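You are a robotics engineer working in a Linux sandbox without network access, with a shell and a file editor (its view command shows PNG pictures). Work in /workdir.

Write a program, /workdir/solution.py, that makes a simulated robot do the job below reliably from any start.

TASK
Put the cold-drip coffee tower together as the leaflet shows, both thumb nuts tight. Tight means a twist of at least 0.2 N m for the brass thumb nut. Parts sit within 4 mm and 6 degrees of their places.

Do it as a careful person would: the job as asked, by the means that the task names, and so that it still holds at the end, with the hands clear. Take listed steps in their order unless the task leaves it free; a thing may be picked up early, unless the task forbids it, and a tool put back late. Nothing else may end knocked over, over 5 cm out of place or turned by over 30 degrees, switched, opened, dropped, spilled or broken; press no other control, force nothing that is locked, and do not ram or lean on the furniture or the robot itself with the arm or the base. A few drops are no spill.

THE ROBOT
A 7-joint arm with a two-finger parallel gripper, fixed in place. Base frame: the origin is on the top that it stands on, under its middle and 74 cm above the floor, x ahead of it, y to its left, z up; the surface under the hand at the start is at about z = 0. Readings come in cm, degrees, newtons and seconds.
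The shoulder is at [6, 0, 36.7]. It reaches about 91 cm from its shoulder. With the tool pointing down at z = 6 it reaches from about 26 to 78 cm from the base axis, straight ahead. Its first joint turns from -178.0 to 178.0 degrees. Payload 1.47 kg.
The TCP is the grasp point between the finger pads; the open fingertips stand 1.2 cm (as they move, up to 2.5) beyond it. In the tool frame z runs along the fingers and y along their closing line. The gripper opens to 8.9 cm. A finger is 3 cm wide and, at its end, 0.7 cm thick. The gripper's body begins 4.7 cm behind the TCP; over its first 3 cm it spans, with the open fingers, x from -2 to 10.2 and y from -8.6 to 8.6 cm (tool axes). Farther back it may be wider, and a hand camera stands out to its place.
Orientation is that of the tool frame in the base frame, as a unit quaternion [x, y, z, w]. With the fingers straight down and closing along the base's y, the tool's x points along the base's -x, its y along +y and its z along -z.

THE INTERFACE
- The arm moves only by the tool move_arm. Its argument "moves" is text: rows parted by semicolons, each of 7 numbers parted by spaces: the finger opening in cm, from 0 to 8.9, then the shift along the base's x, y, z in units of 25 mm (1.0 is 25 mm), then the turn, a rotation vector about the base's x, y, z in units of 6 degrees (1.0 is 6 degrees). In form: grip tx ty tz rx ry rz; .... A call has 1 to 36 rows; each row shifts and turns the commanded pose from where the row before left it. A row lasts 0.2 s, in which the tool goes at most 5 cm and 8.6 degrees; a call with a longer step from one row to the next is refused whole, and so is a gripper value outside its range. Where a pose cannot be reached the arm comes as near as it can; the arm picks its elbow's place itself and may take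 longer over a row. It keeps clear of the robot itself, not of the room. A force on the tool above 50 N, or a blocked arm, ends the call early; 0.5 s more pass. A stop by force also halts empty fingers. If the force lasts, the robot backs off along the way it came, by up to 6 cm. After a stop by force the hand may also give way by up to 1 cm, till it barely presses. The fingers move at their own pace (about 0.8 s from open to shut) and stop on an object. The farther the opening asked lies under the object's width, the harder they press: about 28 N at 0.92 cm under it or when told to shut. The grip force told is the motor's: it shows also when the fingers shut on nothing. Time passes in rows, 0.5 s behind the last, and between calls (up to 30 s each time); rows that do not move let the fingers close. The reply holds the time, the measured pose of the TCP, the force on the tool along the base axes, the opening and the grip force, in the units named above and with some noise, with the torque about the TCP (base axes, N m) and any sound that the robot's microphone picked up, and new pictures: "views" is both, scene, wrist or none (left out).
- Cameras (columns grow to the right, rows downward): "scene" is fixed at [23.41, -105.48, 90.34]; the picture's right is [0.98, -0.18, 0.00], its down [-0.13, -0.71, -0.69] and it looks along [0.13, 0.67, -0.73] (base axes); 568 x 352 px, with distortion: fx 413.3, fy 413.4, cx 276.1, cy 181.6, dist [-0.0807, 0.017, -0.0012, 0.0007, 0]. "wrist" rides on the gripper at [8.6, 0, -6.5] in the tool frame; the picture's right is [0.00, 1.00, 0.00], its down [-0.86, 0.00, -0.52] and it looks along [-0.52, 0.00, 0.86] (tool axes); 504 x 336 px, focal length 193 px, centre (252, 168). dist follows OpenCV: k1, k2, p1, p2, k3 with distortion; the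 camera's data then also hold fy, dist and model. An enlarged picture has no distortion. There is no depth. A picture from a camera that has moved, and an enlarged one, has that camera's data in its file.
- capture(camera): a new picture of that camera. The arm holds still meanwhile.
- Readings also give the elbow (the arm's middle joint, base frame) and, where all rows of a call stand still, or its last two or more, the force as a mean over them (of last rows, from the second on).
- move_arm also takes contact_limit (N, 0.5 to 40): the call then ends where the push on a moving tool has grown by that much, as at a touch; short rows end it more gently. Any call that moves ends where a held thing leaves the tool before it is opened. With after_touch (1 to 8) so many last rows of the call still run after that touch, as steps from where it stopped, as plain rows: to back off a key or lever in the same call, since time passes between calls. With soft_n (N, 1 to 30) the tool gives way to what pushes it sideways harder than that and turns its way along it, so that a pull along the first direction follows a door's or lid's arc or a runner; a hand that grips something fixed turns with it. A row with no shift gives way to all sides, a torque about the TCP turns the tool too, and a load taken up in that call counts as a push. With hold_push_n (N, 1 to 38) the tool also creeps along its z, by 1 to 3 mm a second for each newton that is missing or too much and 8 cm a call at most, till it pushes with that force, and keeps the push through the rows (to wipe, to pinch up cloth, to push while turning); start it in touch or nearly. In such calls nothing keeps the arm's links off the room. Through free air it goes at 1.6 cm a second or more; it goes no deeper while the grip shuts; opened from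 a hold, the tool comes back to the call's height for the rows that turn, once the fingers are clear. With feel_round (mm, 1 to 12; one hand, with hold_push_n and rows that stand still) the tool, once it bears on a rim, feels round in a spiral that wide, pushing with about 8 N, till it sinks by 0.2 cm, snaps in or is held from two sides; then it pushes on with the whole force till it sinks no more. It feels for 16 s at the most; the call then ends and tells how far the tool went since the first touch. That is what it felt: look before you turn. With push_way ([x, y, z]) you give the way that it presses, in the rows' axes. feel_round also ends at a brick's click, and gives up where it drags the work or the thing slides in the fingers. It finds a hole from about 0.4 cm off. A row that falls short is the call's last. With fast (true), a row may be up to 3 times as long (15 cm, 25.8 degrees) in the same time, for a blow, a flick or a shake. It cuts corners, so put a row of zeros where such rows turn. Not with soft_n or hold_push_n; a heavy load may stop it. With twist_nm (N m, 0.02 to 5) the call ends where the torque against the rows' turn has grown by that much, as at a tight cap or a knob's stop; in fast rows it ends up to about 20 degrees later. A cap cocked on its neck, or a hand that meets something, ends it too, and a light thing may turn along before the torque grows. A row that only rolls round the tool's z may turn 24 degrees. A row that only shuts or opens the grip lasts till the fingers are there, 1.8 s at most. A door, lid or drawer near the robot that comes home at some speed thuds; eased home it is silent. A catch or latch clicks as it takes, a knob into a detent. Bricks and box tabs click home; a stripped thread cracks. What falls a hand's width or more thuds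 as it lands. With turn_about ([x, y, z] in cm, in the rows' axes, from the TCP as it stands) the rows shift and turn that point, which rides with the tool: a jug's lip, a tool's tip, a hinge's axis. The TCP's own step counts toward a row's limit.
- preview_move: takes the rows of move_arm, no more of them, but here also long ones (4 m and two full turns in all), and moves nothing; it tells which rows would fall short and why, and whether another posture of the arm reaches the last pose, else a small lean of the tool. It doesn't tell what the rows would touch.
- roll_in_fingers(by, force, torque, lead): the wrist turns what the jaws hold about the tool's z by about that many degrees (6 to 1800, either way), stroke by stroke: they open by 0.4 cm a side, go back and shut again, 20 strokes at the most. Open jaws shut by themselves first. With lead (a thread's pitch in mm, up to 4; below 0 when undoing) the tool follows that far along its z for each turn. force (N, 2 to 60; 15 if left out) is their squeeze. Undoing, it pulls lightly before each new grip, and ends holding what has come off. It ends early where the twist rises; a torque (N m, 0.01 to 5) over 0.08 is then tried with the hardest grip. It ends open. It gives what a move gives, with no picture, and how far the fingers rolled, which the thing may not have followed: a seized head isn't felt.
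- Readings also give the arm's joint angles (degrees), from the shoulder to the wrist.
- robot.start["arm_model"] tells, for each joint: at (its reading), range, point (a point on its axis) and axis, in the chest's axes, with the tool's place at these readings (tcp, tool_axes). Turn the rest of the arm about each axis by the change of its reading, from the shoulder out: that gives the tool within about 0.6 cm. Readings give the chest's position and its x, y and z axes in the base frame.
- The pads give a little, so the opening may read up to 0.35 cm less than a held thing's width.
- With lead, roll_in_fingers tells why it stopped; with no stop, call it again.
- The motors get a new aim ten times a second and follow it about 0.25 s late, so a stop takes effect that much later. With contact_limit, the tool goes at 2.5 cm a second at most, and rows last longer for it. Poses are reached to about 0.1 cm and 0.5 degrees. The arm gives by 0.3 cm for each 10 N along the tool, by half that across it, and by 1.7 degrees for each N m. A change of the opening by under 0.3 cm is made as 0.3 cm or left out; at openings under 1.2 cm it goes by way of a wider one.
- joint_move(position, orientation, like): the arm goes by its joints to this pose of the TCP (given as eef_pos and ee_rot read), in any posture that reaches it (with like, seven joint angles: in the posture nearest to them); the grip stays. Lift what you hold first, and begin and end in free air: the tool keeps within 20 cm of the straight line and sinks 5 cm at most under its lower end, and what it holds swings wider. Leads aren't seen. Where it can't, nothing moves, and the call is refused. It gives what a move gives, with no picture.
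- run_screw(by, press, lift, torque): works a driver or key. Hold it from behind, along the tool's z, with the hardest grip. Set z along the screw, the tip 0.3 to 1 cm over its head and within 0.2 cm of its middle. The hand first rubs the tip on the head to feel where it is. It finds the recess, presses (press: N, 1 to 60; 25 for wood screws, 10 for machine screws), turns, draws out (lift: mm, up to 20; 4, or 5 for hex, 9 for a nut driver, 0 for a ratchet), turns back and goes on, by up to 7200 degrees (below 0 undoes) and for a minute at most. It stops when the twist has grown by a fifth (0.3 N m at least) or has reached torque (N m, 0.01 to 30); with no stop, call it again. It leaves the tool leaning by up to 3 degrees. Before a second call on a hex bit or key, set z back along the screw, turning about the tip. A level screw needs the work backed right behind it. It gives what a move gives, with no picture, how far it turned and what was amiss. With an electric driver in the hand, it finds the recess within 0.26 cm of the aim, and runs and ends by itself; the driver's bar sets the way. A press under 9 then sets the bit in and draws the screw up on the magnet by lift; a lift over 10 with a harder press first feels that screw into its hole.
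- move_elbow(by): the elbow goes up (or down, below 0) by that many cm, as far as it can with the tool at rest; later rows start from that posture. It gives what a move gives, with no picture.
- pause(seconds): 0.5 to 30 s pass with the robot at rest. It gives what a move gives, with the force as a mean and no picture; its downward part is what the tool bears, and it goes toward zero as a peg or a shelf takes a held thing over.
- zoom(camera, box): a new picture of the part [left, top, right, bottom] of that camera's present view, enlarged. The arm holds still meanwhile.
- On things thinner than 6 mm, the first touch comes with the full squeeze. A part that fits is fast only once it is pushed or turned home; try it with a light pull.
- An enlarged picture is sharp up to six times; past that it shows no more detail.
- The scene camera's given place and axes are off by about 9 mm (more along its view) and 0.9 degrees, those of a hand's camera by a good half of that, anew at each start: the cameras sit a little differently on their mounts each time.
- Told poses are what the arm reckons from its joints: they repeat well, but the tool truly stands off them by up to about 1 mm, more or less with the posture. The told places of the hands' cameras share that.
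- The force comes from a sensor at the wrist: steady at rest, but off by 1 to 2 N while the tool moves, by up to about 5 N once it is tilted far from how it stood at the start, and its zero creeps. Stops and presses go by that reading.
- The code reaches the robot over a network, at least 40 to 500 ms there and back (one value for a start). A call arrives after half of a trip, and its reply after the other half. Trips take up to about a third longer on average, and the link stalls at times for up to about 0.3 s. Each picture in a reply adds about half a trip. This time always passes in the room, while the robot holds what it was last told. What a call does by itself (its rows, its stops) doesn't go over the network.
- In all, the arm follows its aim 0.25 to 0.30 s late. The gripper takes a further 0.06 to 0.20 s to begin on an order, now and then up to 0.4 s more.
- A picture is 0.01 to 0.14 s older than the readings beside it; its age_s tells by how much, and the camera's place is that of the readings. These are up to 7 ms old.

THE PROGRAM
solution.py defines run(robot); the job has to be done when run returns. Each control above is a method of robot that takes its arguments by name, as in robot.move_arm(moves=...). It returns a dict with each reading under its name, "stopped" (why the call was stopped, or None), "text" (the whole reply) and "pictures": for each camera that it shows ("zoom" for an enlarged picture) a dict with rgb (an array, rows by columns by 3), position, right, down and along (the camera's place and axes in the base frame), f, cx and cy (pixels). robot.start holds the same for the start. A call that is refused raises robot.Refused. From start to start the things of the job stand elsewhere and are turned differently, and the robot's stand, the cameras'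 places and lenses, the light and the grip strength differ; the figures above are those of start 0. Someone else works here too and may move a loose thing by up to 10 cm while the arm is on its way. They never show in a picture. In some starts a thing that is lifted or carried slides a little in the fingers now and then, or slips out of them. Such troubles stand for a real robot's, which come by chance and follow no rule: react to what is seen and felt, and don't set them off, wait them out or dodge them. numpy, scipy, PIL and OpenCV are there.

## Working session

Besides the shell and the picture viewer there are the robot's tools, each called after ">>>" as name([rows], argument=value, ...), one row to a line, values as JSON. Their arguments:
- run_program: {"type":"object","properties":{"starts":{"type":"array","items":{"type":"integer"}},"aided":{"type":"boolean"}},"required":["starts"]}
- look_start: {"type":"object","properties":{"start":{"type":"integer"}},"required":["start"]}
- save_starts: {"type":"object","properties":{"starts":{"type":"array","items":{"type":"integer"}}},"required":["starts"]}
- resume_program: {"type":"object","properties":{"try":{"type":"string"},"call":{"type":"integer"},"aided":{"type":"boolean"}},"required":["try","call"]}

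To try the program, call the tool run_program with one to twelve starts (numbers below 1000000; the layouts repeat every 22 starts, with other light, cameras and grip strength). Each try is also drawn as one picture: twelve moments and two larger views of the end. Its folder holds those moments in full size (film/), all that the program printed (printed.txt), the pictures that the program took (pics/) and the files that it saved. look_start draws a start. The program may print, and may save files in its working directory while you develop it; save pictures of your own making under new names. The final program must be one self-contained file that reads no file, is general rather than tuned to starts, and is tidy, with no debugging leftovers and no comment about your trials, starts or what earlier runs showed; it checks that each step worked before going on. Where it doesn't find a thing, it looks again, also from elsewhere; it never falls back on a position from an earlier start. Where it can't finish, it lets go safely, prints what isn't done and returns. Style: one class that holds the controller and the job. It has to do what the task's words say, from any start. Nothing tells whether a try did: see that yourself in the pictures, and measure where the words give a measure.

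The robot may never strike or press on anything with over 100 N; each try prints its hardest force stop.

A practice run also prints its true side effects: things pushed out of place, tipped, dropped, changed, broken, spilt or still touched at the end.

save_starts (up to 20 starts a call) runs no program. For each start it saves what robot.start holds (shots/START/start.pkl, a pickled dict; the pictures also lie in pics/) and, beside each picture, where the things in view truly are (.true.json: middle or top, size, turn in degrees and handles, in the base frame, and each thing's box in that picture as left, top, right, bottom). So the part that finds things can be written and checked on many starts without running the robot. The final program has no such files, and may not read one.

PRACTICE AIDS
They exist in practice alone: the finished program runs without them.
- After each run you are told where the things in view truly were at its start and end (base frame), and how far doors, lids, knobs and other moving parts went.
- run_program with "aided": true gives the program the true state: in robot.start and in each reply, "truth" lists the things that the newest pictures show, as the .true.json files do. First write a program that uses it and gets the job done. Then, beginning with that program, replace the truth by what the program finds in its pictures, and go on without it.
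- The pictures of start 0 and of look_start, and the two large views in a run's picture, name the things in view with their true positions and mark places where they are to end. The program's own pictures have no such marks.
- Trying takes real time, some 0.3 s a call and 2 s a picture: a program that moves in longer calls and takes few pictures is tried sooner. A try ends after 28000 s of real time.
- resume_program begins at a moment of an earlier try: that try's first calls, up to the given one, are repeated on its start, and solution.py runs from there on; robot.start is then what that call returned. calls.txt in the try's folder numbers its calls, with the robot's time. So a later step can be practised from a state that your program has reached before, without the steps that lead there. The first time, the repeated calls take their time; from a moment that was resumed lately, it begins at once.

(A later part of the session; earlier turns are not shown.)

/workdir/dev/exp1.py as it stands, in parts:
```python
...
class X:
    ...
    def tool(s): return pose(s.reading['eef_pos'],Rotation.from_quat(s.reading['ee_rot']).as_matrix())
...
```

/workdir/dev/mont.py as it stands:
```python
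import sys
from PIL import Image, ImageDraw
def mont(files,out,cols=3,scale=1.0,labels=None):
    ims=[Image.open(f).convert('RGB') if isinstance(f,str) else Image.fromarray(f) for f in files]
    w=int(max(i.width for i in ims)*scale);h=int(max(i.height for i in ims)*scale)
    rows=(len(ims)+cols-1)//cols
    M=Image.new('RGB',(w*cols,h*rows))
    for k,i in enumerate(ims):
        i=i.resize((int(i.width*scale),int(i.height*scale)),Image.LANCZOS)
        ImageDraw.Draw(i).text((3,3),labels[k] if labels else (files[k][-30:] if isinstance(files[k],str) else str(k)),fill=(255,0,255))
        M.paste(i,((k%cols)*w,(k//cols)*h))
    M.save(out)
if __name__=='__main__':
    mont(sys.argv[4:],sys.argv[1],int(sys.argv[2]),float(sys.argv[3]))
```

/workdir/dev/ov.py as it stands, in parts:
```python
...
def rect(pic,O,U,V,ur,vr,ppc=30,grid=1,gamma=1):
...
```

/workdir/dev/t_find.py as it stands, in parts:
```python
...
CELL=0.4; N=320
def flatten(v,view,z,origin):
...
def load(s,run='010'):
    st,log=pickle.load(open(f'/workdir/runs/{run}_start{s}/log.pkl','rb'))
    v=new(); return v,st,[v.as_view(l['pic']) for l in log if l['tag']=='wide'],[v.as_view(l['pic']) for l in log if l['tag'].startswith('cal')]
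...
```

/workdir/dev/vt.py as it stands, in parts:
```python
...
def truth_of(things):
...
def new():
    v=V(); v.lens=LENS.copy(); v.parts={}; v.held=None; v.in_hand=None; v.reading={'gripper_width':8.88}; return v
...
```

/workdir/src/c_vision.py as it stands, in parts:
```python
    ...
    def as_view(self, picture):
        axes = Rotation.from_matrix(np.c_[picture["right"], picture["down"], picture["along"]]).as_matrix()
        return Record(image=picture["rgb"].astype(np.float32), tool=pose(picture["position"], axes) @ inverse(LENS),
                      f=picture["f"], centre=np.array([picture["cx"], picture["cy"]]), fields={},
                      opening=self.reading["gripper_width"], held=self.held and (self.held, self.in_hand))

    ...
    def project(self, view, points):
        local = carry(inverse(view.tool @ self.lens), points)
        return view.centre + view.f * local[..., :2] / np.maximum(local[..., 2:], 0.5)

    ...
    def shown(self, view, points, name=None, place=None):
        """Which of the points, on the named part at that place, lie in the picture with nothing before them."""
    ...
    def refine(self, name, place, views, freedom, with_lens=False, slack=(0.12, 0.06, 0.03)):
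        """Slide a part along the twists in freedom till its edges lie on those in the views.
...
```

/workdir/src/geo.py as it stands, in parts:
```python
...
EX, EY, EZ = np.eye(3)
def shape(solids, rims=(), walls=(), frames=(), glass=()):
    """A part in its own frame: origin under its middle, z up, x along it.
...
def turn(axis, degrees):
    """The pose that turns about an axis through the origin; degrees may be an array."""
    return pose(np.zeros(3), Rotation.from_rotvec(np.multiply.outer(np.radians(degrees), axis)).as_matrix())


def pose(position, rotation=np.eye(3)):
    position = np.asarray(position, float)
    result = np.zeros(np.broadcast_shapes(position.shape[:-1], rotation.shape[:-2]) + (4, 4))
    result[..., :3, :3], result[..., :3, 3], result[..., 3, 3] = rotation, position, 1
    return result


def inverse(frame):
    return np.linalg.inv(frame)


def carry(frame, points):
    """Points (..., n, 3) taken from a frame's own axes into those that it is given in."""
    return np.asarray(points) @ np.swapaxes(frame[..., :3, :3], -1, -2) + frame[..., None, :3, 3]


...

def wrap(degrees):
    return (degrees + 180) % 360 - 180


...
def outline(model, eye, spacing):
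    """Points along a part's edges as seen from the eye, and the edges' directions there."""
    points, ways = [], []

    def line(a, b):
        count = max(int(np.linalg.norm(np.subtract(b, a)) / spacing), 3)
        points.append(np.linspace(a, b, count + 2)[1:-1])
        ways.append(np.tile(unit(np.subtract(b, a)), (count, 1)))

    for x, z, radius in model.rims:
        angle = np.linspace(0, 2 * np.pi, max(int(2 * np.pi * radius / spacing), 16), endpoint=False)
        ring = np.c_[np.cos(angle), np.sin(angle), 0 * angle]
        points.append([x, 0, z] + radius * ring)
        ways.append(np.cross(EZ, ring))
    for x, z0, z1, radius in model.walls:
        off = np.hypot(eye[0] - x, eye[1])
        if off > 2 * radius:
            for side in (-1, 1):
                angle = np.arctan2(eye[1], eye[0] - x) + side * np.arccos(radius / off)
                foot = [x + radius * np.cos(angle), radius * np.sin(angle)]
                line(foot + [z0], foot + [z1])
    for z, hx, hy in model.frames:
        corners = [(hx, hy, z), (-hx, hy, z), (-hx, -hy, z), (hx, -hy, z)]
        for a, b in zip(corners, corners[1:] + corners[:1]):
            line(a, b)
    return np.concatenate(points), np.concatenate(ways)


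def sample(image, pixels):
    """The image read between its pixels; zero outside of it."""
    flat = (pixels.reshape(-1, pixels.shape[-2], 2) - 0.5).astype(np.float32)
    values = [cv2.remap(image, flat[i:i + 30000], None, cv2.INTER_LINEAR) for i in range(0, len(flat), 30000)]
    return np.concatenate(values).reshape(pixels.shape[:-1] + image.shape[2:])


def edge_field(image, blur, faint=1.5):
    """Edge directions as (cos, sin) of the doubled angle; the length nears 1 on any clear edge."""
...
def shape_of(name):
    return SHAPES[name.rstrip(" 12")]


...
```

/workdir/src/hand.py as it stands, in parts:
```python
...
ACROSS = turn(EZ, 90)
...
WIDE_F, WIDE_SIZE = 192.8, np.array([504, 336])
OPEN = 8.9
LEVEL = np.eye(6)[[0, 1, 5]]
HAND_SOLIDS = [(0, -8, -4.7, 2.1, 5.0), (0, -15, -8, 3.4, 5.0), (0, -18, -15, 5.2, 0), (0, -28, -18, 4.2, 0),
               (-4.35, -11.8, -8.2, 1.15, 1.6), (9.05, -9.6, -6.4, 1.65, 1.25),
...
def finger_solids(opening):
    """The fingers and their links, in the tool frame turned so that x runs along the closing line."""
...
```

View /workdir/v/a.png

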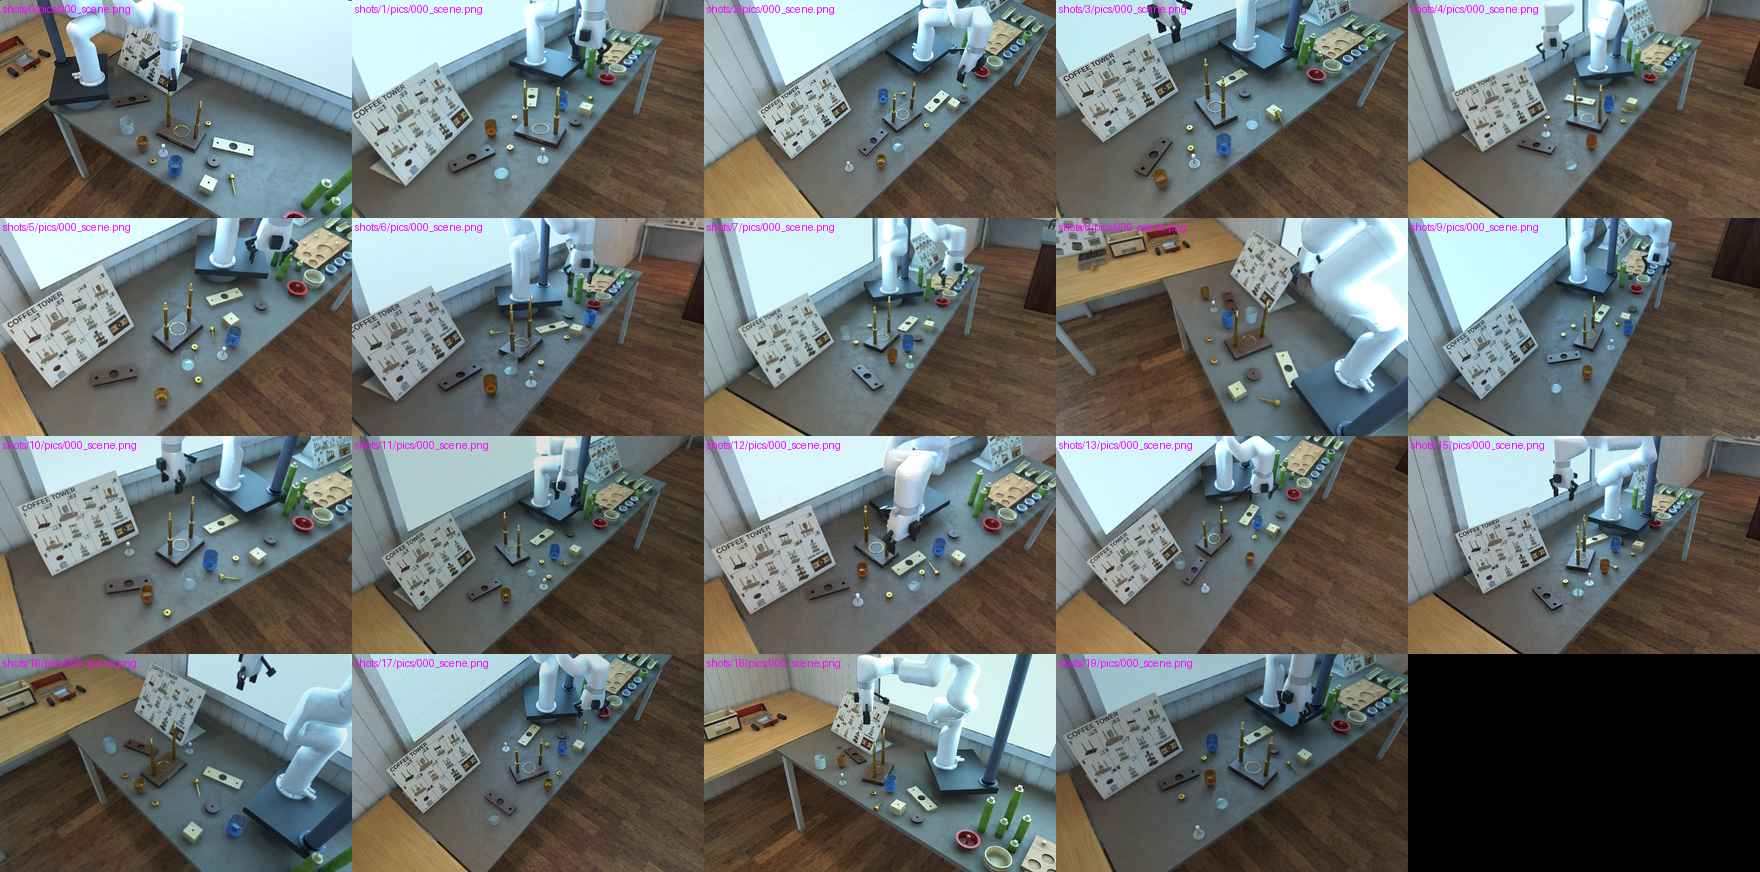

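```bash
cd /workdir && sed -i 's/else Image.fromarray(f) for/else Image.fromarray(f).convert("RGB") for/' dev/mont.py && rm v/a.png && python3 -W ignore dev/t_find.py >/dev/null
```

```text
(no output)
```

View /workdir/v/a.png

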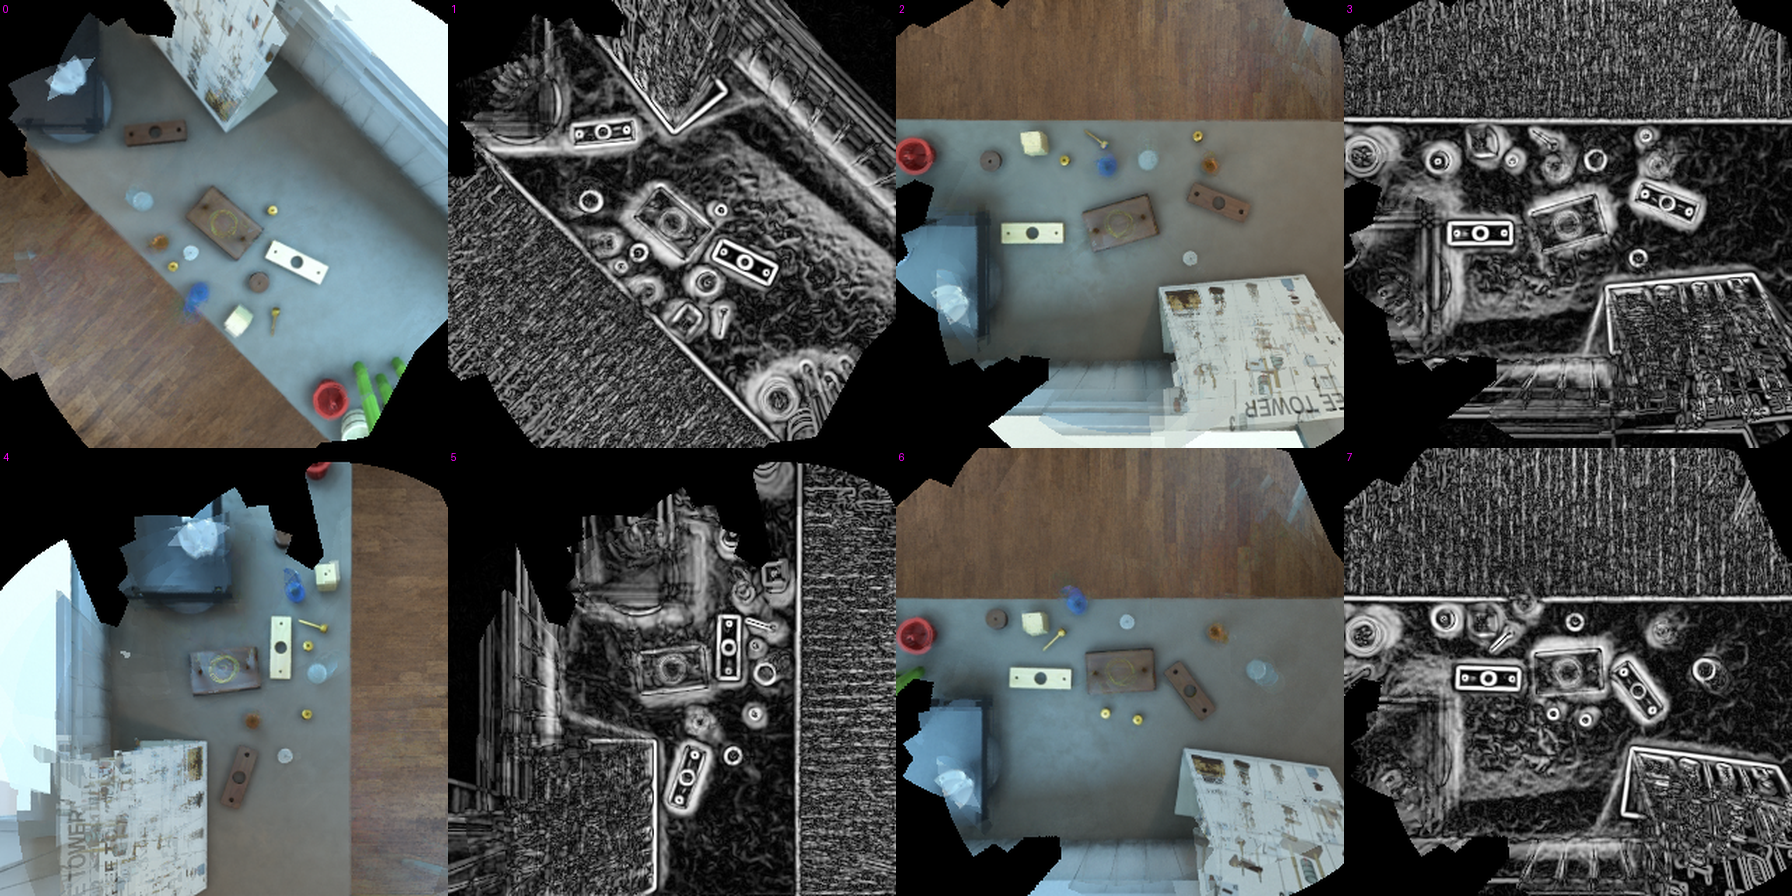

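```bash
cd /workdir && cat > dev/t_st.py <<'E'
from t_find import *
ims=[]
for s in (0,10,12,9):
    v,st,views,cal=load(s); tr=truth_of(st['truth'])
    place,q=v.refine('stand',tr['stand'],views+cal,LEVEL,True,(.6,.3,.15,.08,.04))
    origin=place[:2,3]-N*CELL/2; t0=time.time()
    zs=np.arange(0,31,1.); C=[]
    for z in zs:
        G=0;E=0;n=0
        for w in views:
            im,ok=flatten(v,w,z,origin)
            g=cv2.GaussianBlur(im.mean(2),(0,0),1.0); g=np.dstack([cv2.Sobel(g,-1,1,0),cv2.Sobel(g,-1,0,1)])/8
            e=cv2.GaussianBlur((g*g).sum(2),(0,0),1.5)
            g=g/np.sqrt(e+2.**2)[...,None]*ok[...,None]
            G=G+g; E=E+(g*g).sum(2); n=n+ok
        C.append(cv2.GaussianBlur(((G*G).sum(2)-E)/(n*(n-1)+4),(0,0),1.5)*(n>=3))
    C=np.array(C); print(time.time()-t0)
    for th in (.3,.45):
        best=C.max(0); h=zs[C.argmax(0)]
        im=cv2.applyColorMap((h*8).astype(np.uint8),cv2.COLORMAP_JET)[...,::-1].copy(); im[best<th]=0
        ims.append(im[::-1])
mont(ims,'/workdir/v/a.png',4,1.4)
E
rm v/a.png; cd dev && python3 -W ignore t_st.py
```

```text
5.8021934032440186
5.635096549987793
5.690112113952637
5.974707126617432
```

View /workdir/v/a.png

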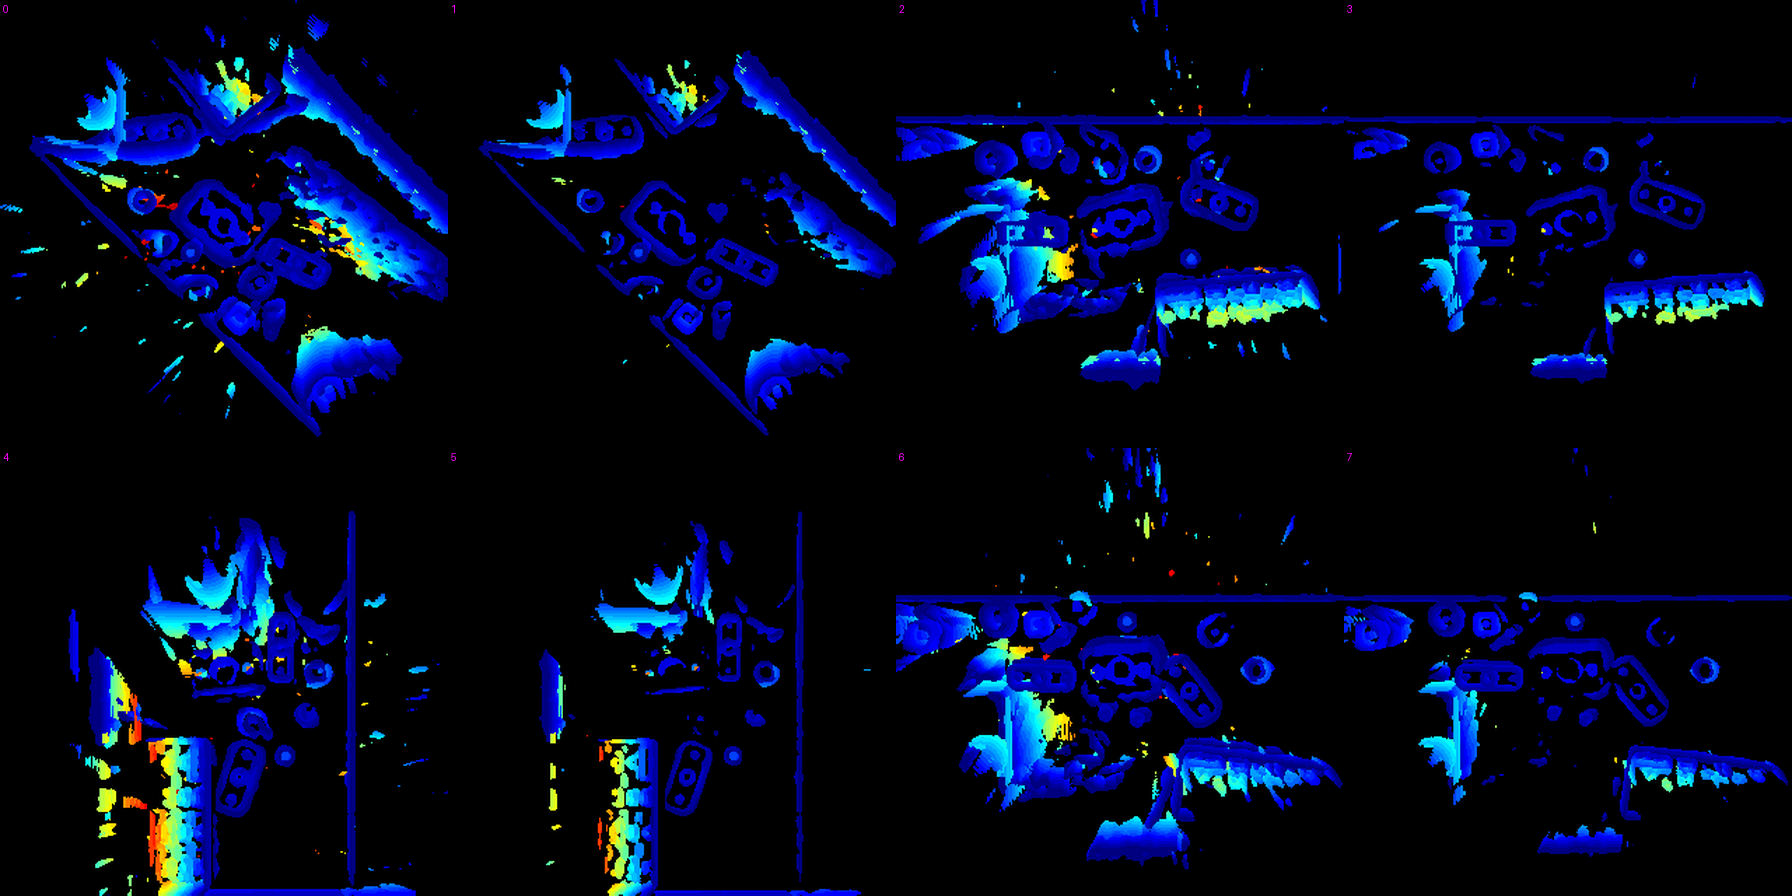

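```bash
cd /workdir && cat > dev/t_st.py <<'E'
from t_find import *
ims=[]
for s in (0,10,12,9):
    v,st,views,cal=load(s); tr=truth_of(st['truth'])
    place,q=v.refine('stand',tr['stand'],views+cal,LEVEL,True,(.6,.3,.15,.08,.04))
    origin=place[:2,3]-N*CELL/2; t0=time.time()
    zs=np.arange(0,30,.7); C=[]
    views=views+cal[0::2]
    for w in views: w.image=w.image.mean(2)
    for z in zs:
        L=[]
        for w in views:
            im,ok=flatten(v,w,z,origin)
            g=cv2.GaussianBlur(im,(0,0),.7)-cv2.GaussianBlur(im,(0,0),2)
            g=g/np.sqrt(cv2.GaussianBlur(g*g,(0,0),2)+2.5**2)*ok
            L.append((g,ok))
        G=sum(g for g,ok in L); E=sum(g*g for g,ok in L); n=sum(ok*1 for g,ok in L)
        C.append(cv2.GaussianBlur((G*G-E)/(n*(n-1)+4),(0,0),2)*(n>=3))
    C=np.array(C); print(time.time()-t0)
    for th in (.2,.3):
        best=C.max(0); h=zs[C.argmax(0)]
        im=cv2.applyColorMap((h*8).astype(np.uint8),cv2.COLORMAP_JET)[...,::-1].copy(); im[best<th]=0
        ims.append(im[::-1])
mont(ims,'/workdir/v/a.png',4,1.4)
E
rm v/a.png; cd dev && python3 -W ignore t_st.py
```

```text
4.786753416061401
4.272320508956909
4.454323768615723
4.615264654159546
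```

View /workdir/v/a.png

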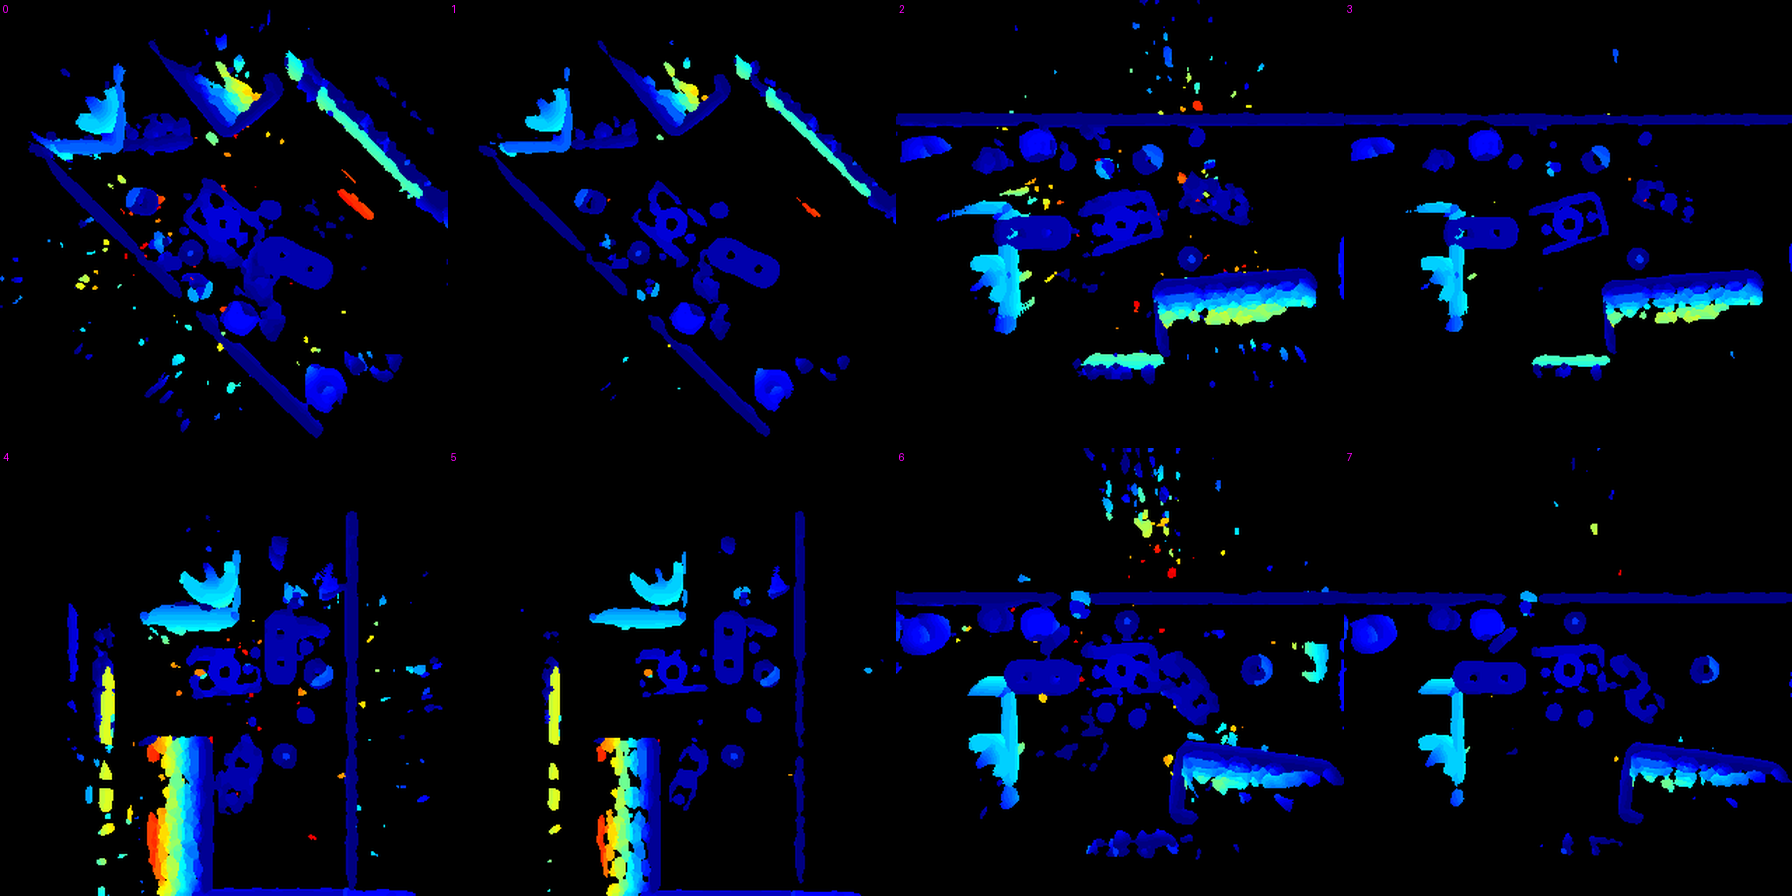

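```bash
cd /workdir && python3 - <<'E'
import re
g=open('src/geo.py').read()
g=g.replace('''def sample(image, pixels):''','''def skin(solids, spacing):
    """Points on the tops and sides of solids."""
    points = []
    for x, z0, z1, hx, hy in solids:
        if hy:
            xs, ys = np.meshgrid(*(np.linspace(-h, h, int(2 * h / spacing) + 2) for h in (hx, hy)))
            top = np.c_[xs.ravel(), ys.ravel()]
            rim = top[(np.abs(top) == [hx, hy]).any(axis=1)]
        else:
            rings = [r * circle(int(6.3 * r / spacing) + 3)[:, :2] for r in np.arange(hx, 0, -spacing)]
            top, rim = np.concatenate(rings), rings[0]
        points.append(np.c_[top, np.full(len(top), z1)] + x * EX)
        points += [np.c_[rim, np.full(len(rim), z)] + x * EX for z in np.arange(z0, z1 - 0.2, 1.5 * spacing)]
    return np.concatenate(points)


def sample(image, pixels):''')
g=g.replace('''        angle = np.linspace(0, 2 * np.pi, max(int(2 * np.pi * radius / spacing), 16), endpoint=False)
        ring = np.c_[np.cos(angle), np.sin(angle), 0 * angle]
''','''        ring = circle(max(int(2 * np.pi * radius / spacing), 16))
''')
g=g.replace('''def wrap(degrees):''','''def circle(count):
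    angle = np.linspace(0, 2 * np.pi, count, endpoint=False)
    return np.c_[np.cos(angle), np.sin(angle), 0 * angle]


def wrap(degrees):''')
open('src/geo.py','w').write(g)
h=open('src/hand.py').read()
h=h.replace("OPEN = 8.9\n","OPEN = 8.9\nCELL, MAP_SIZE = 0.4, 320\n")
open('src/hand.py','w').write(h)
E
cat > src/c_find.py <<'E'

    # ---- finding things on the table

    def flatten(self, view, image, z):
        """A view's image laid on the level plane at height z, in the map's cells, and which cells it covers."""
        covered = np.ones(image.shape[:2], np.float32)
        for x, z0, z1, hx, hy in finger_solids(view.opening):
            corners = list(itertools.product((x - hx - 0.2, x + hx + 0.2), (-hy - 0.3, hy + 0.3), (z0, z1 + 0.3)))
            if z1 > -3:
                pixels = self.project(view, carry(view.tool @ ACROSS, corners))
                cv2.fillConvexPoly(covered, cv2.convexHull(pixels.astype(np.int32)), 0)
        camera = np.array([[view.f, 0, view.centre[0] - 0.5], [0, view.f, view.centre[1] - 0.5], [0, 0, 1]])
        cells = np.array([[CELL, 0, self.corner[0]], [0, CELL, self.corner[1]], [0, 0, z], [0, 0, 1]])
        warp = dict(M=camera @ inverse(view.tool @ self.lens)[:3] @ cells, dsize=(MAP_SIZE, MAP_SIZE),
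                    flags=cv2.INTER_LINEAR | cv2.WARP_INVERSE_MAP)
        eye, (rows, columns) = self.eye(view), np.ogrid[:MAP_SIZE, :MAP_SIZE]
        near = np.hypot(self.corner[0] + CELL * columns - eye[0], self.corner[1] + CELL * rows - eye[1])
        return (cv2.warpPerspective(image, borderMode=cv2.BORDER_REPLICATE, **warp),
                (cv2.warpPerspective(covered, **warp) > 0.99) & (near < 1.3 * (eye[2] - z)))

    def edge_map(self, views, z, maps):
        """The edges that the views agree on at height z; maps keeps those worked out before."""
        if z not in maps:
            flat = [self.flatten(view, view.image, z) for view in views]
            maps[z] = (sum(edge_field(image, 0.8, 2.5) * covered[..., None] for image, covered in flat)
                       / sum((covered for _, covered in flat), 0.7)[..., None]).astype(np.float32)
        return maps[z]

    def spots(self, name, rest, yaws, views, maps, count=8):
        """Where on the table the level edges of a part, lying as rest says, match best."""
        points, ways = outline(shape_of(name), carry(inverse(rest), [1000 * EZ])[0], 0.2)
        points, ways = carry(rest, points), ways @ rest[:3, :3].T
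        keep = (np.abs(ways[:, 2]) < 0.8) & (points[:, 2] < 10)
        points, ways, levels = points[keep], ways[keep], np.round(points[keep, 2] / 0.7) * 0.7
        half = int(np.linalg.norm(points[:, :2], axis=1).max() / CELL) + 2
        scores = np.zeros((len(yaws), MAP_SIZE, MAP_SIZE), np.float32)
        for score, yaw in zip(scores, yaws):
            cells = np.round(carry(turn(EZ, yaw), points)[:, 1::-1] / CELL).astype(int) + half
            doubled = 2 * (np.arctan2(ways[:, 1], ways[:, 0]) + np.radians(yaw + 90))
            for z in np.unique(levels):
                for channel, weights in enumerate((np.cos(doubled), np.sin(doubled))):
                    kernel = np.zeros((2 * half + 1, 2 * half + 1), np.float32)
                    np.add.at(kernel, tuple(cells[levels == z].T), weights[levels == z] / len(points))
                    score += cv2.filter2D(self.edge_map(views, z, maps)[..., channel], -1, kernel)
        best = scores.max(axis=0)
        peaks = np.argwhere(best == ndimage.maximum_filter(best, 9))
        peaks = peaks[np.argsort(-best[tuple(peaks.T)])[:count]]
        return [pose([*(self.corner + CELL * peak[::-1]), 0]) @ turn(EZ, yaws[scores[:, peak[0], peak[1]].argmax()]) @ rest
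                for peak in peaks]

    def tint(self, name, place, views):
        """A part's colour against the grey table round it: lightness, red over green, blue over green (logs)."""
        model = shape_of(name)
        points = carry(place, skin(model.solids, 0.7) * [0.7, 0.7, 1])
        reach = np.linalg.norm((points - points.mean(axis=0))[:, :2], axis=1).max() / 0.7
        around = np.concatenate([(reach + out) * circle(24) for out in (1, 2.5, 4)]) + points.mean(axis=0) * [1, 1, 0]
        tints = []
        for view in views:
            inner, outer = points[self.shown(view, points, name, place)], around[self.shown(view, around)]
            if len(inner) > len(points) / 8 and len(outer) > 12:
                own, table = (np.log(sample(view.image, self.project(view, p)) + 5) @ TINT_AXES for p in (inner, outer))
                greyest = np.argsort(np.linalg.norm(table[:, 1:] - [-0.1, 0.03], axis=1))[:len(table) // 2]
                tints.append(np.median(own, axis=0) - np.median(table[greyest], axis=0))
        return np.median(tints, axis=0) if tints else np.full(3, 9.0)
E
echo 'TINT_AXES = np.array([[0, 1, 0], [1, -1, 0], [0, -1, 1]]).T' >> src/hand.py
cat > dev/t_find.py <<'E'
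import sys; sys.path.insert(0,'/workdir/dev')
from vt import *
def load(s,run='010'):
    st,log=pickle.load(open(f'/workdir/runs/{run}_start{s}/log.pkl','rb'))
    v=new(); return v,st,[v.as_view(l['pic']) for l in log if l['tag']=='wide'],[v.as_view(l['pic']) for l in log if l['tag'].startswith('cal')]
if __name__=='__main__':
  for s in map(int,sys.argv[1:]):
    v,st,views,cal=load(s); tr=truth_of(st['truth']); t0=time.time()
    v.corner=tr['stand'][:2,3]-64+[3.1,-2.2]
    c=v.spots('stand',np.eye(4),[0],views,{})
    print(s,'stand',[np.linalg.norm(p[:3,3]-tr['stand'][:3,3]).round(1) for p in c])
    place,q=v.refine('stand',tr['stand'],views+cal,LEVEL,True,(.6,.3,.15,.08,.04))
    v.parts={'stand':place}; maps={}; views=views+cal[::2]
    for n in ('beaker','dark shelf','cup','filter','pale shelf','nut','tank','lid','holder','valve'):
        rest=pose([0,0,.15])@turn(EY,83) if n=='valve' else np.eye(4)
        yaws={'dark shelf':range(0,180,5),'pale shelf':range(0,180,5),'holder':range(0,90,10),'valve':range(0,360,8)}.get(n,[0])
        o=[]
        for p in v.spots(n,rest,list(yaws),views,maps,6):
            p,q=v.refine(n,p,views,LEVEL if len(yaws)>1 else LEVEL[:2],slack=(.3,.12))
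            mid=carry(p,[[0,0,shape_of(n).height/2]])[0]
            d={k:np.linalg.norm(mid[:2]-(T['centre'][:2] if k=='valve' else T[:2,3])) for k,T in tr.items()}; k=min(d,key=d.get)
            ok=k.startswith(n) and d[k]<1.5
            o.append(f"{'*' if ok else ''}{k[:4] if d[k]<6 else '-'}({d[k]:.1f}) q{q:.2f}"+(' '+str(v.tint(n,p,views).round(2)) if q>.45 or ok else ''))
        print(' ',n,round(time.time()-t0),' | '.join(o[:5]))
E
python3 dev/t_find.py 0 10
```

```text
0 stand [np.float64(0.2), np.float64(57.4), np.float64(18.6), np.float64(20.2), np.float64(28.4), np.float64(19.3), np.float64(28.8), np.float64(17.7)]
  beaker 3 *beak(0.1) q0.72 [ 0.18 -0.17  0.07] | cup(0.3) q0.31 | tank(1.2) q0.34 | stan(0.5) q0.39 | -(21.7) q0.33
  dark shelf 6 pale(0.0) q0.77 [ 0.43  0.17 -0.08] | *dark(0.0) q0.92 [-0.34  0.24 -0.13] | -(21.5) q0.47 [ 0.43 -0.01  0.02] | -(19.1) q0.48 [ 0.02  0.08 -0.  ] | -(27.6) q0.41
  cup 7 *cup(0.1) q0.61 [-0.39  0.34 -0.52] | beak(0.7) q0.49 [ 0.2  -0.16  0.07] | tank(0.4) q0.36 | stan(0.6) q0.36 | -(24.3) q0.39
  filter 9 *filt(0.0) q0.91 [ 0.4  -0.07  0.04] | pale(0.8) q0.25 | cup(0.6) q0.41 | dark(0.8) q0.30 | nut (1.3) q0.37
  pale shelf 11 *pale(0.0) q0.87 [ 0.43  0.17 -0.08] | dark(0.0) q0.92 [-0.34  0.24 -0.13] | -(19.1) q0.49 [ 0.03  0.08 -0.  ] | -(21.6) q0.47 [ 0.43 -0.01  0.02] | -(27.6) q0.41
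  nut 12 *nut (0.1) q0.83 [ 0.44  0.2  -0.37] | *nut (0.0) q0.84 [ 0.15  0.19 -0.68] | pale(0.5) q0.33 | valv(3.0) q0.51 [-0.04  0.17 -0.44] | -(7.7) q0.48 [-0.32  0.28 -0.17]
  tank 13 *tank(0.1) q0.75 [-0.32 -0.45  0.41] | cup(0.7) q0.33 | beak(1.4) q0.32 | stan(0.1) q0.47 [9. 9. 9.] | lid(0.2) q0.34
  lid 14 *lid(0.0) q0.85 [-0.33  0.22 -0.1 ] | beak(0.0) q0.56 [ 0.24 -0.15  0.07] | stan(0.4) q0.00 | tank(0.6) q0.40 | cup(0.9) q0.35
  holder 15 *hold(0.1) q0.95 [ 0.5   0.13 -0.08] | pale(5.4) q0.31 | stan(0.2) q0.41 | pale(5.8) q0.32 | beak(0.5) q0.40
  valve 19 -(6.8) q0.37 | -(32.4) q0.33 | -(18.8) q0.33 | -(22.3) q0.39 | -(6.7) q0.34
10 stand [np.float64(40.1), np.float64(0.2), np.float64(60.1), np.float64(33.0), np.float64(16.5), np.float64(30.2), np.float64(34.2), np.float64(18.6)]
  beaker 3 *beak(0.0) q0.85 [ 0.24 -0.12  0.06] | cup(0.1) q0.31 | tank(0.7) q0.35 | -(16.8) q0.38 | -(7.4) q0.31
  dark shelf 5 pale(0.1) q0.79 [ 0.52  0.09 -0.16] | *dark(0.1) q0.94 [-0.41  0.23 -0.14] | -(25.1) q0.30 | -(7.0) q0.46 [ 0.41  0.08 -0.19] | -(8.7) q0.14
  cup 7 *cup(0.1) q0.60 [-0.35  0.35 -0.59] | tank(0.2) q0.42 | beak(0.3) q0.47 [ 0.26 -0.11  0.06] | stan(0.8) q0.39 | -(17.8) q0.39
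  filter 8 *filt(0.1) q0.94 [ 0.35 -0.04  0.04] | pale(0.9) q0.35 | nut (0.6) q0.36 | cup(0.5) q0.43 | tank(0.7) q0.37
  pale shelf 10 *pale(0.1) q0.87 [ 0.52  0.09 -0.16] | dark(0.1) q0.93 [-0.41  0.23 -0.14] | -(25.2) q0.30 | -(8.7) q0.14 | -(10.6) q0.48 [-0.25  0.13 -0.06]
  nut 11 *nut (0.2) q0.90 [ 0.07  0.16 -0.71] | *nut (0.1) q0.89 [ 0.11  0.14 -0.68] | pale(0.3) q0.31 | -(6.8) q0.31 | -(7.5) q0.47 [-0.24  0.17 -0.08]
  tank 12 *tank(0.1) q0.71 [-0.27 -0.36  0.36] | cup(1.3) q0.31 | stan(0.1) q0.46 [9. 9. 9.] | beak(0.1) q0.44 | -(14.6) q0.35
  lid 13 *lid(0.1) q0.89 [-0.34  0.23 -0.12] | beak(0.0) q0.60 [ 0.28 -0.1   0.06] | tank(0.2) q0.43 | stan(0.2) q0.00 | -(7.0) q0.45 [ 0.53  0.11 -0.13]
  holder 14 -(9.0) q0.97 [ 0.6   0.1  -0.15] | beak(0.4) q0.41 | tank(0.3) q0.33 | -(11.7) q0.45 | dark(6.0) q0.45 [-0.35  0.23 -0.13]
  valve 18 -(10.5) q0.36 | -(6.3) q0.43 | -(8.6) q0.40 | -(6.4) q0.41 | -(8.7) q0.44
```

```bash
cd /workdir && cat > dev/t_pl.py <<'E'
from t_find import *
from ov import rect
ims=[]
for s,k in ((10,5),(12,5)):
    v,st,views,cal=load(s); tr=truth_of(st['truth'])
    place,q=v.refine('stand',tr['stand'],views+cal,LEVEL,True,(.6,.3,.15,.08,.04))
    def pic(w):
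        C=w.tool@v.lens; return dict(rgb=w.image.astype(np.uint8),position=C[:3,3],right=C[:3,0],down=C[:3,1],along=C[:3,2],f=w.f,cx=w.centre[0],cy=w.centre[1])
    ims.append(rect(pic(views[k]),np.array([0,0,10.]),EX,EY,(-16,24),(-18,24),13,2,.6))
    ims.append(rect(pic(views[k]),np.array([0,0,0.]),EX,EY,(-16,24),(-18,24),13,2,.6))
    ims.append(rect(pic(views[k]),np.array([14,0,0.]) if s==10 else np.array([0,-13.,0]),EY if s==10 else EX,EZ,(-18,24),(-2,20),13,2,.6))
mont(ims,'/workdir/v/a.png',3,1)
E
rm v/a.png; cd dev && python3 -W ignore t_pl.py
```

```text
(no output)
```

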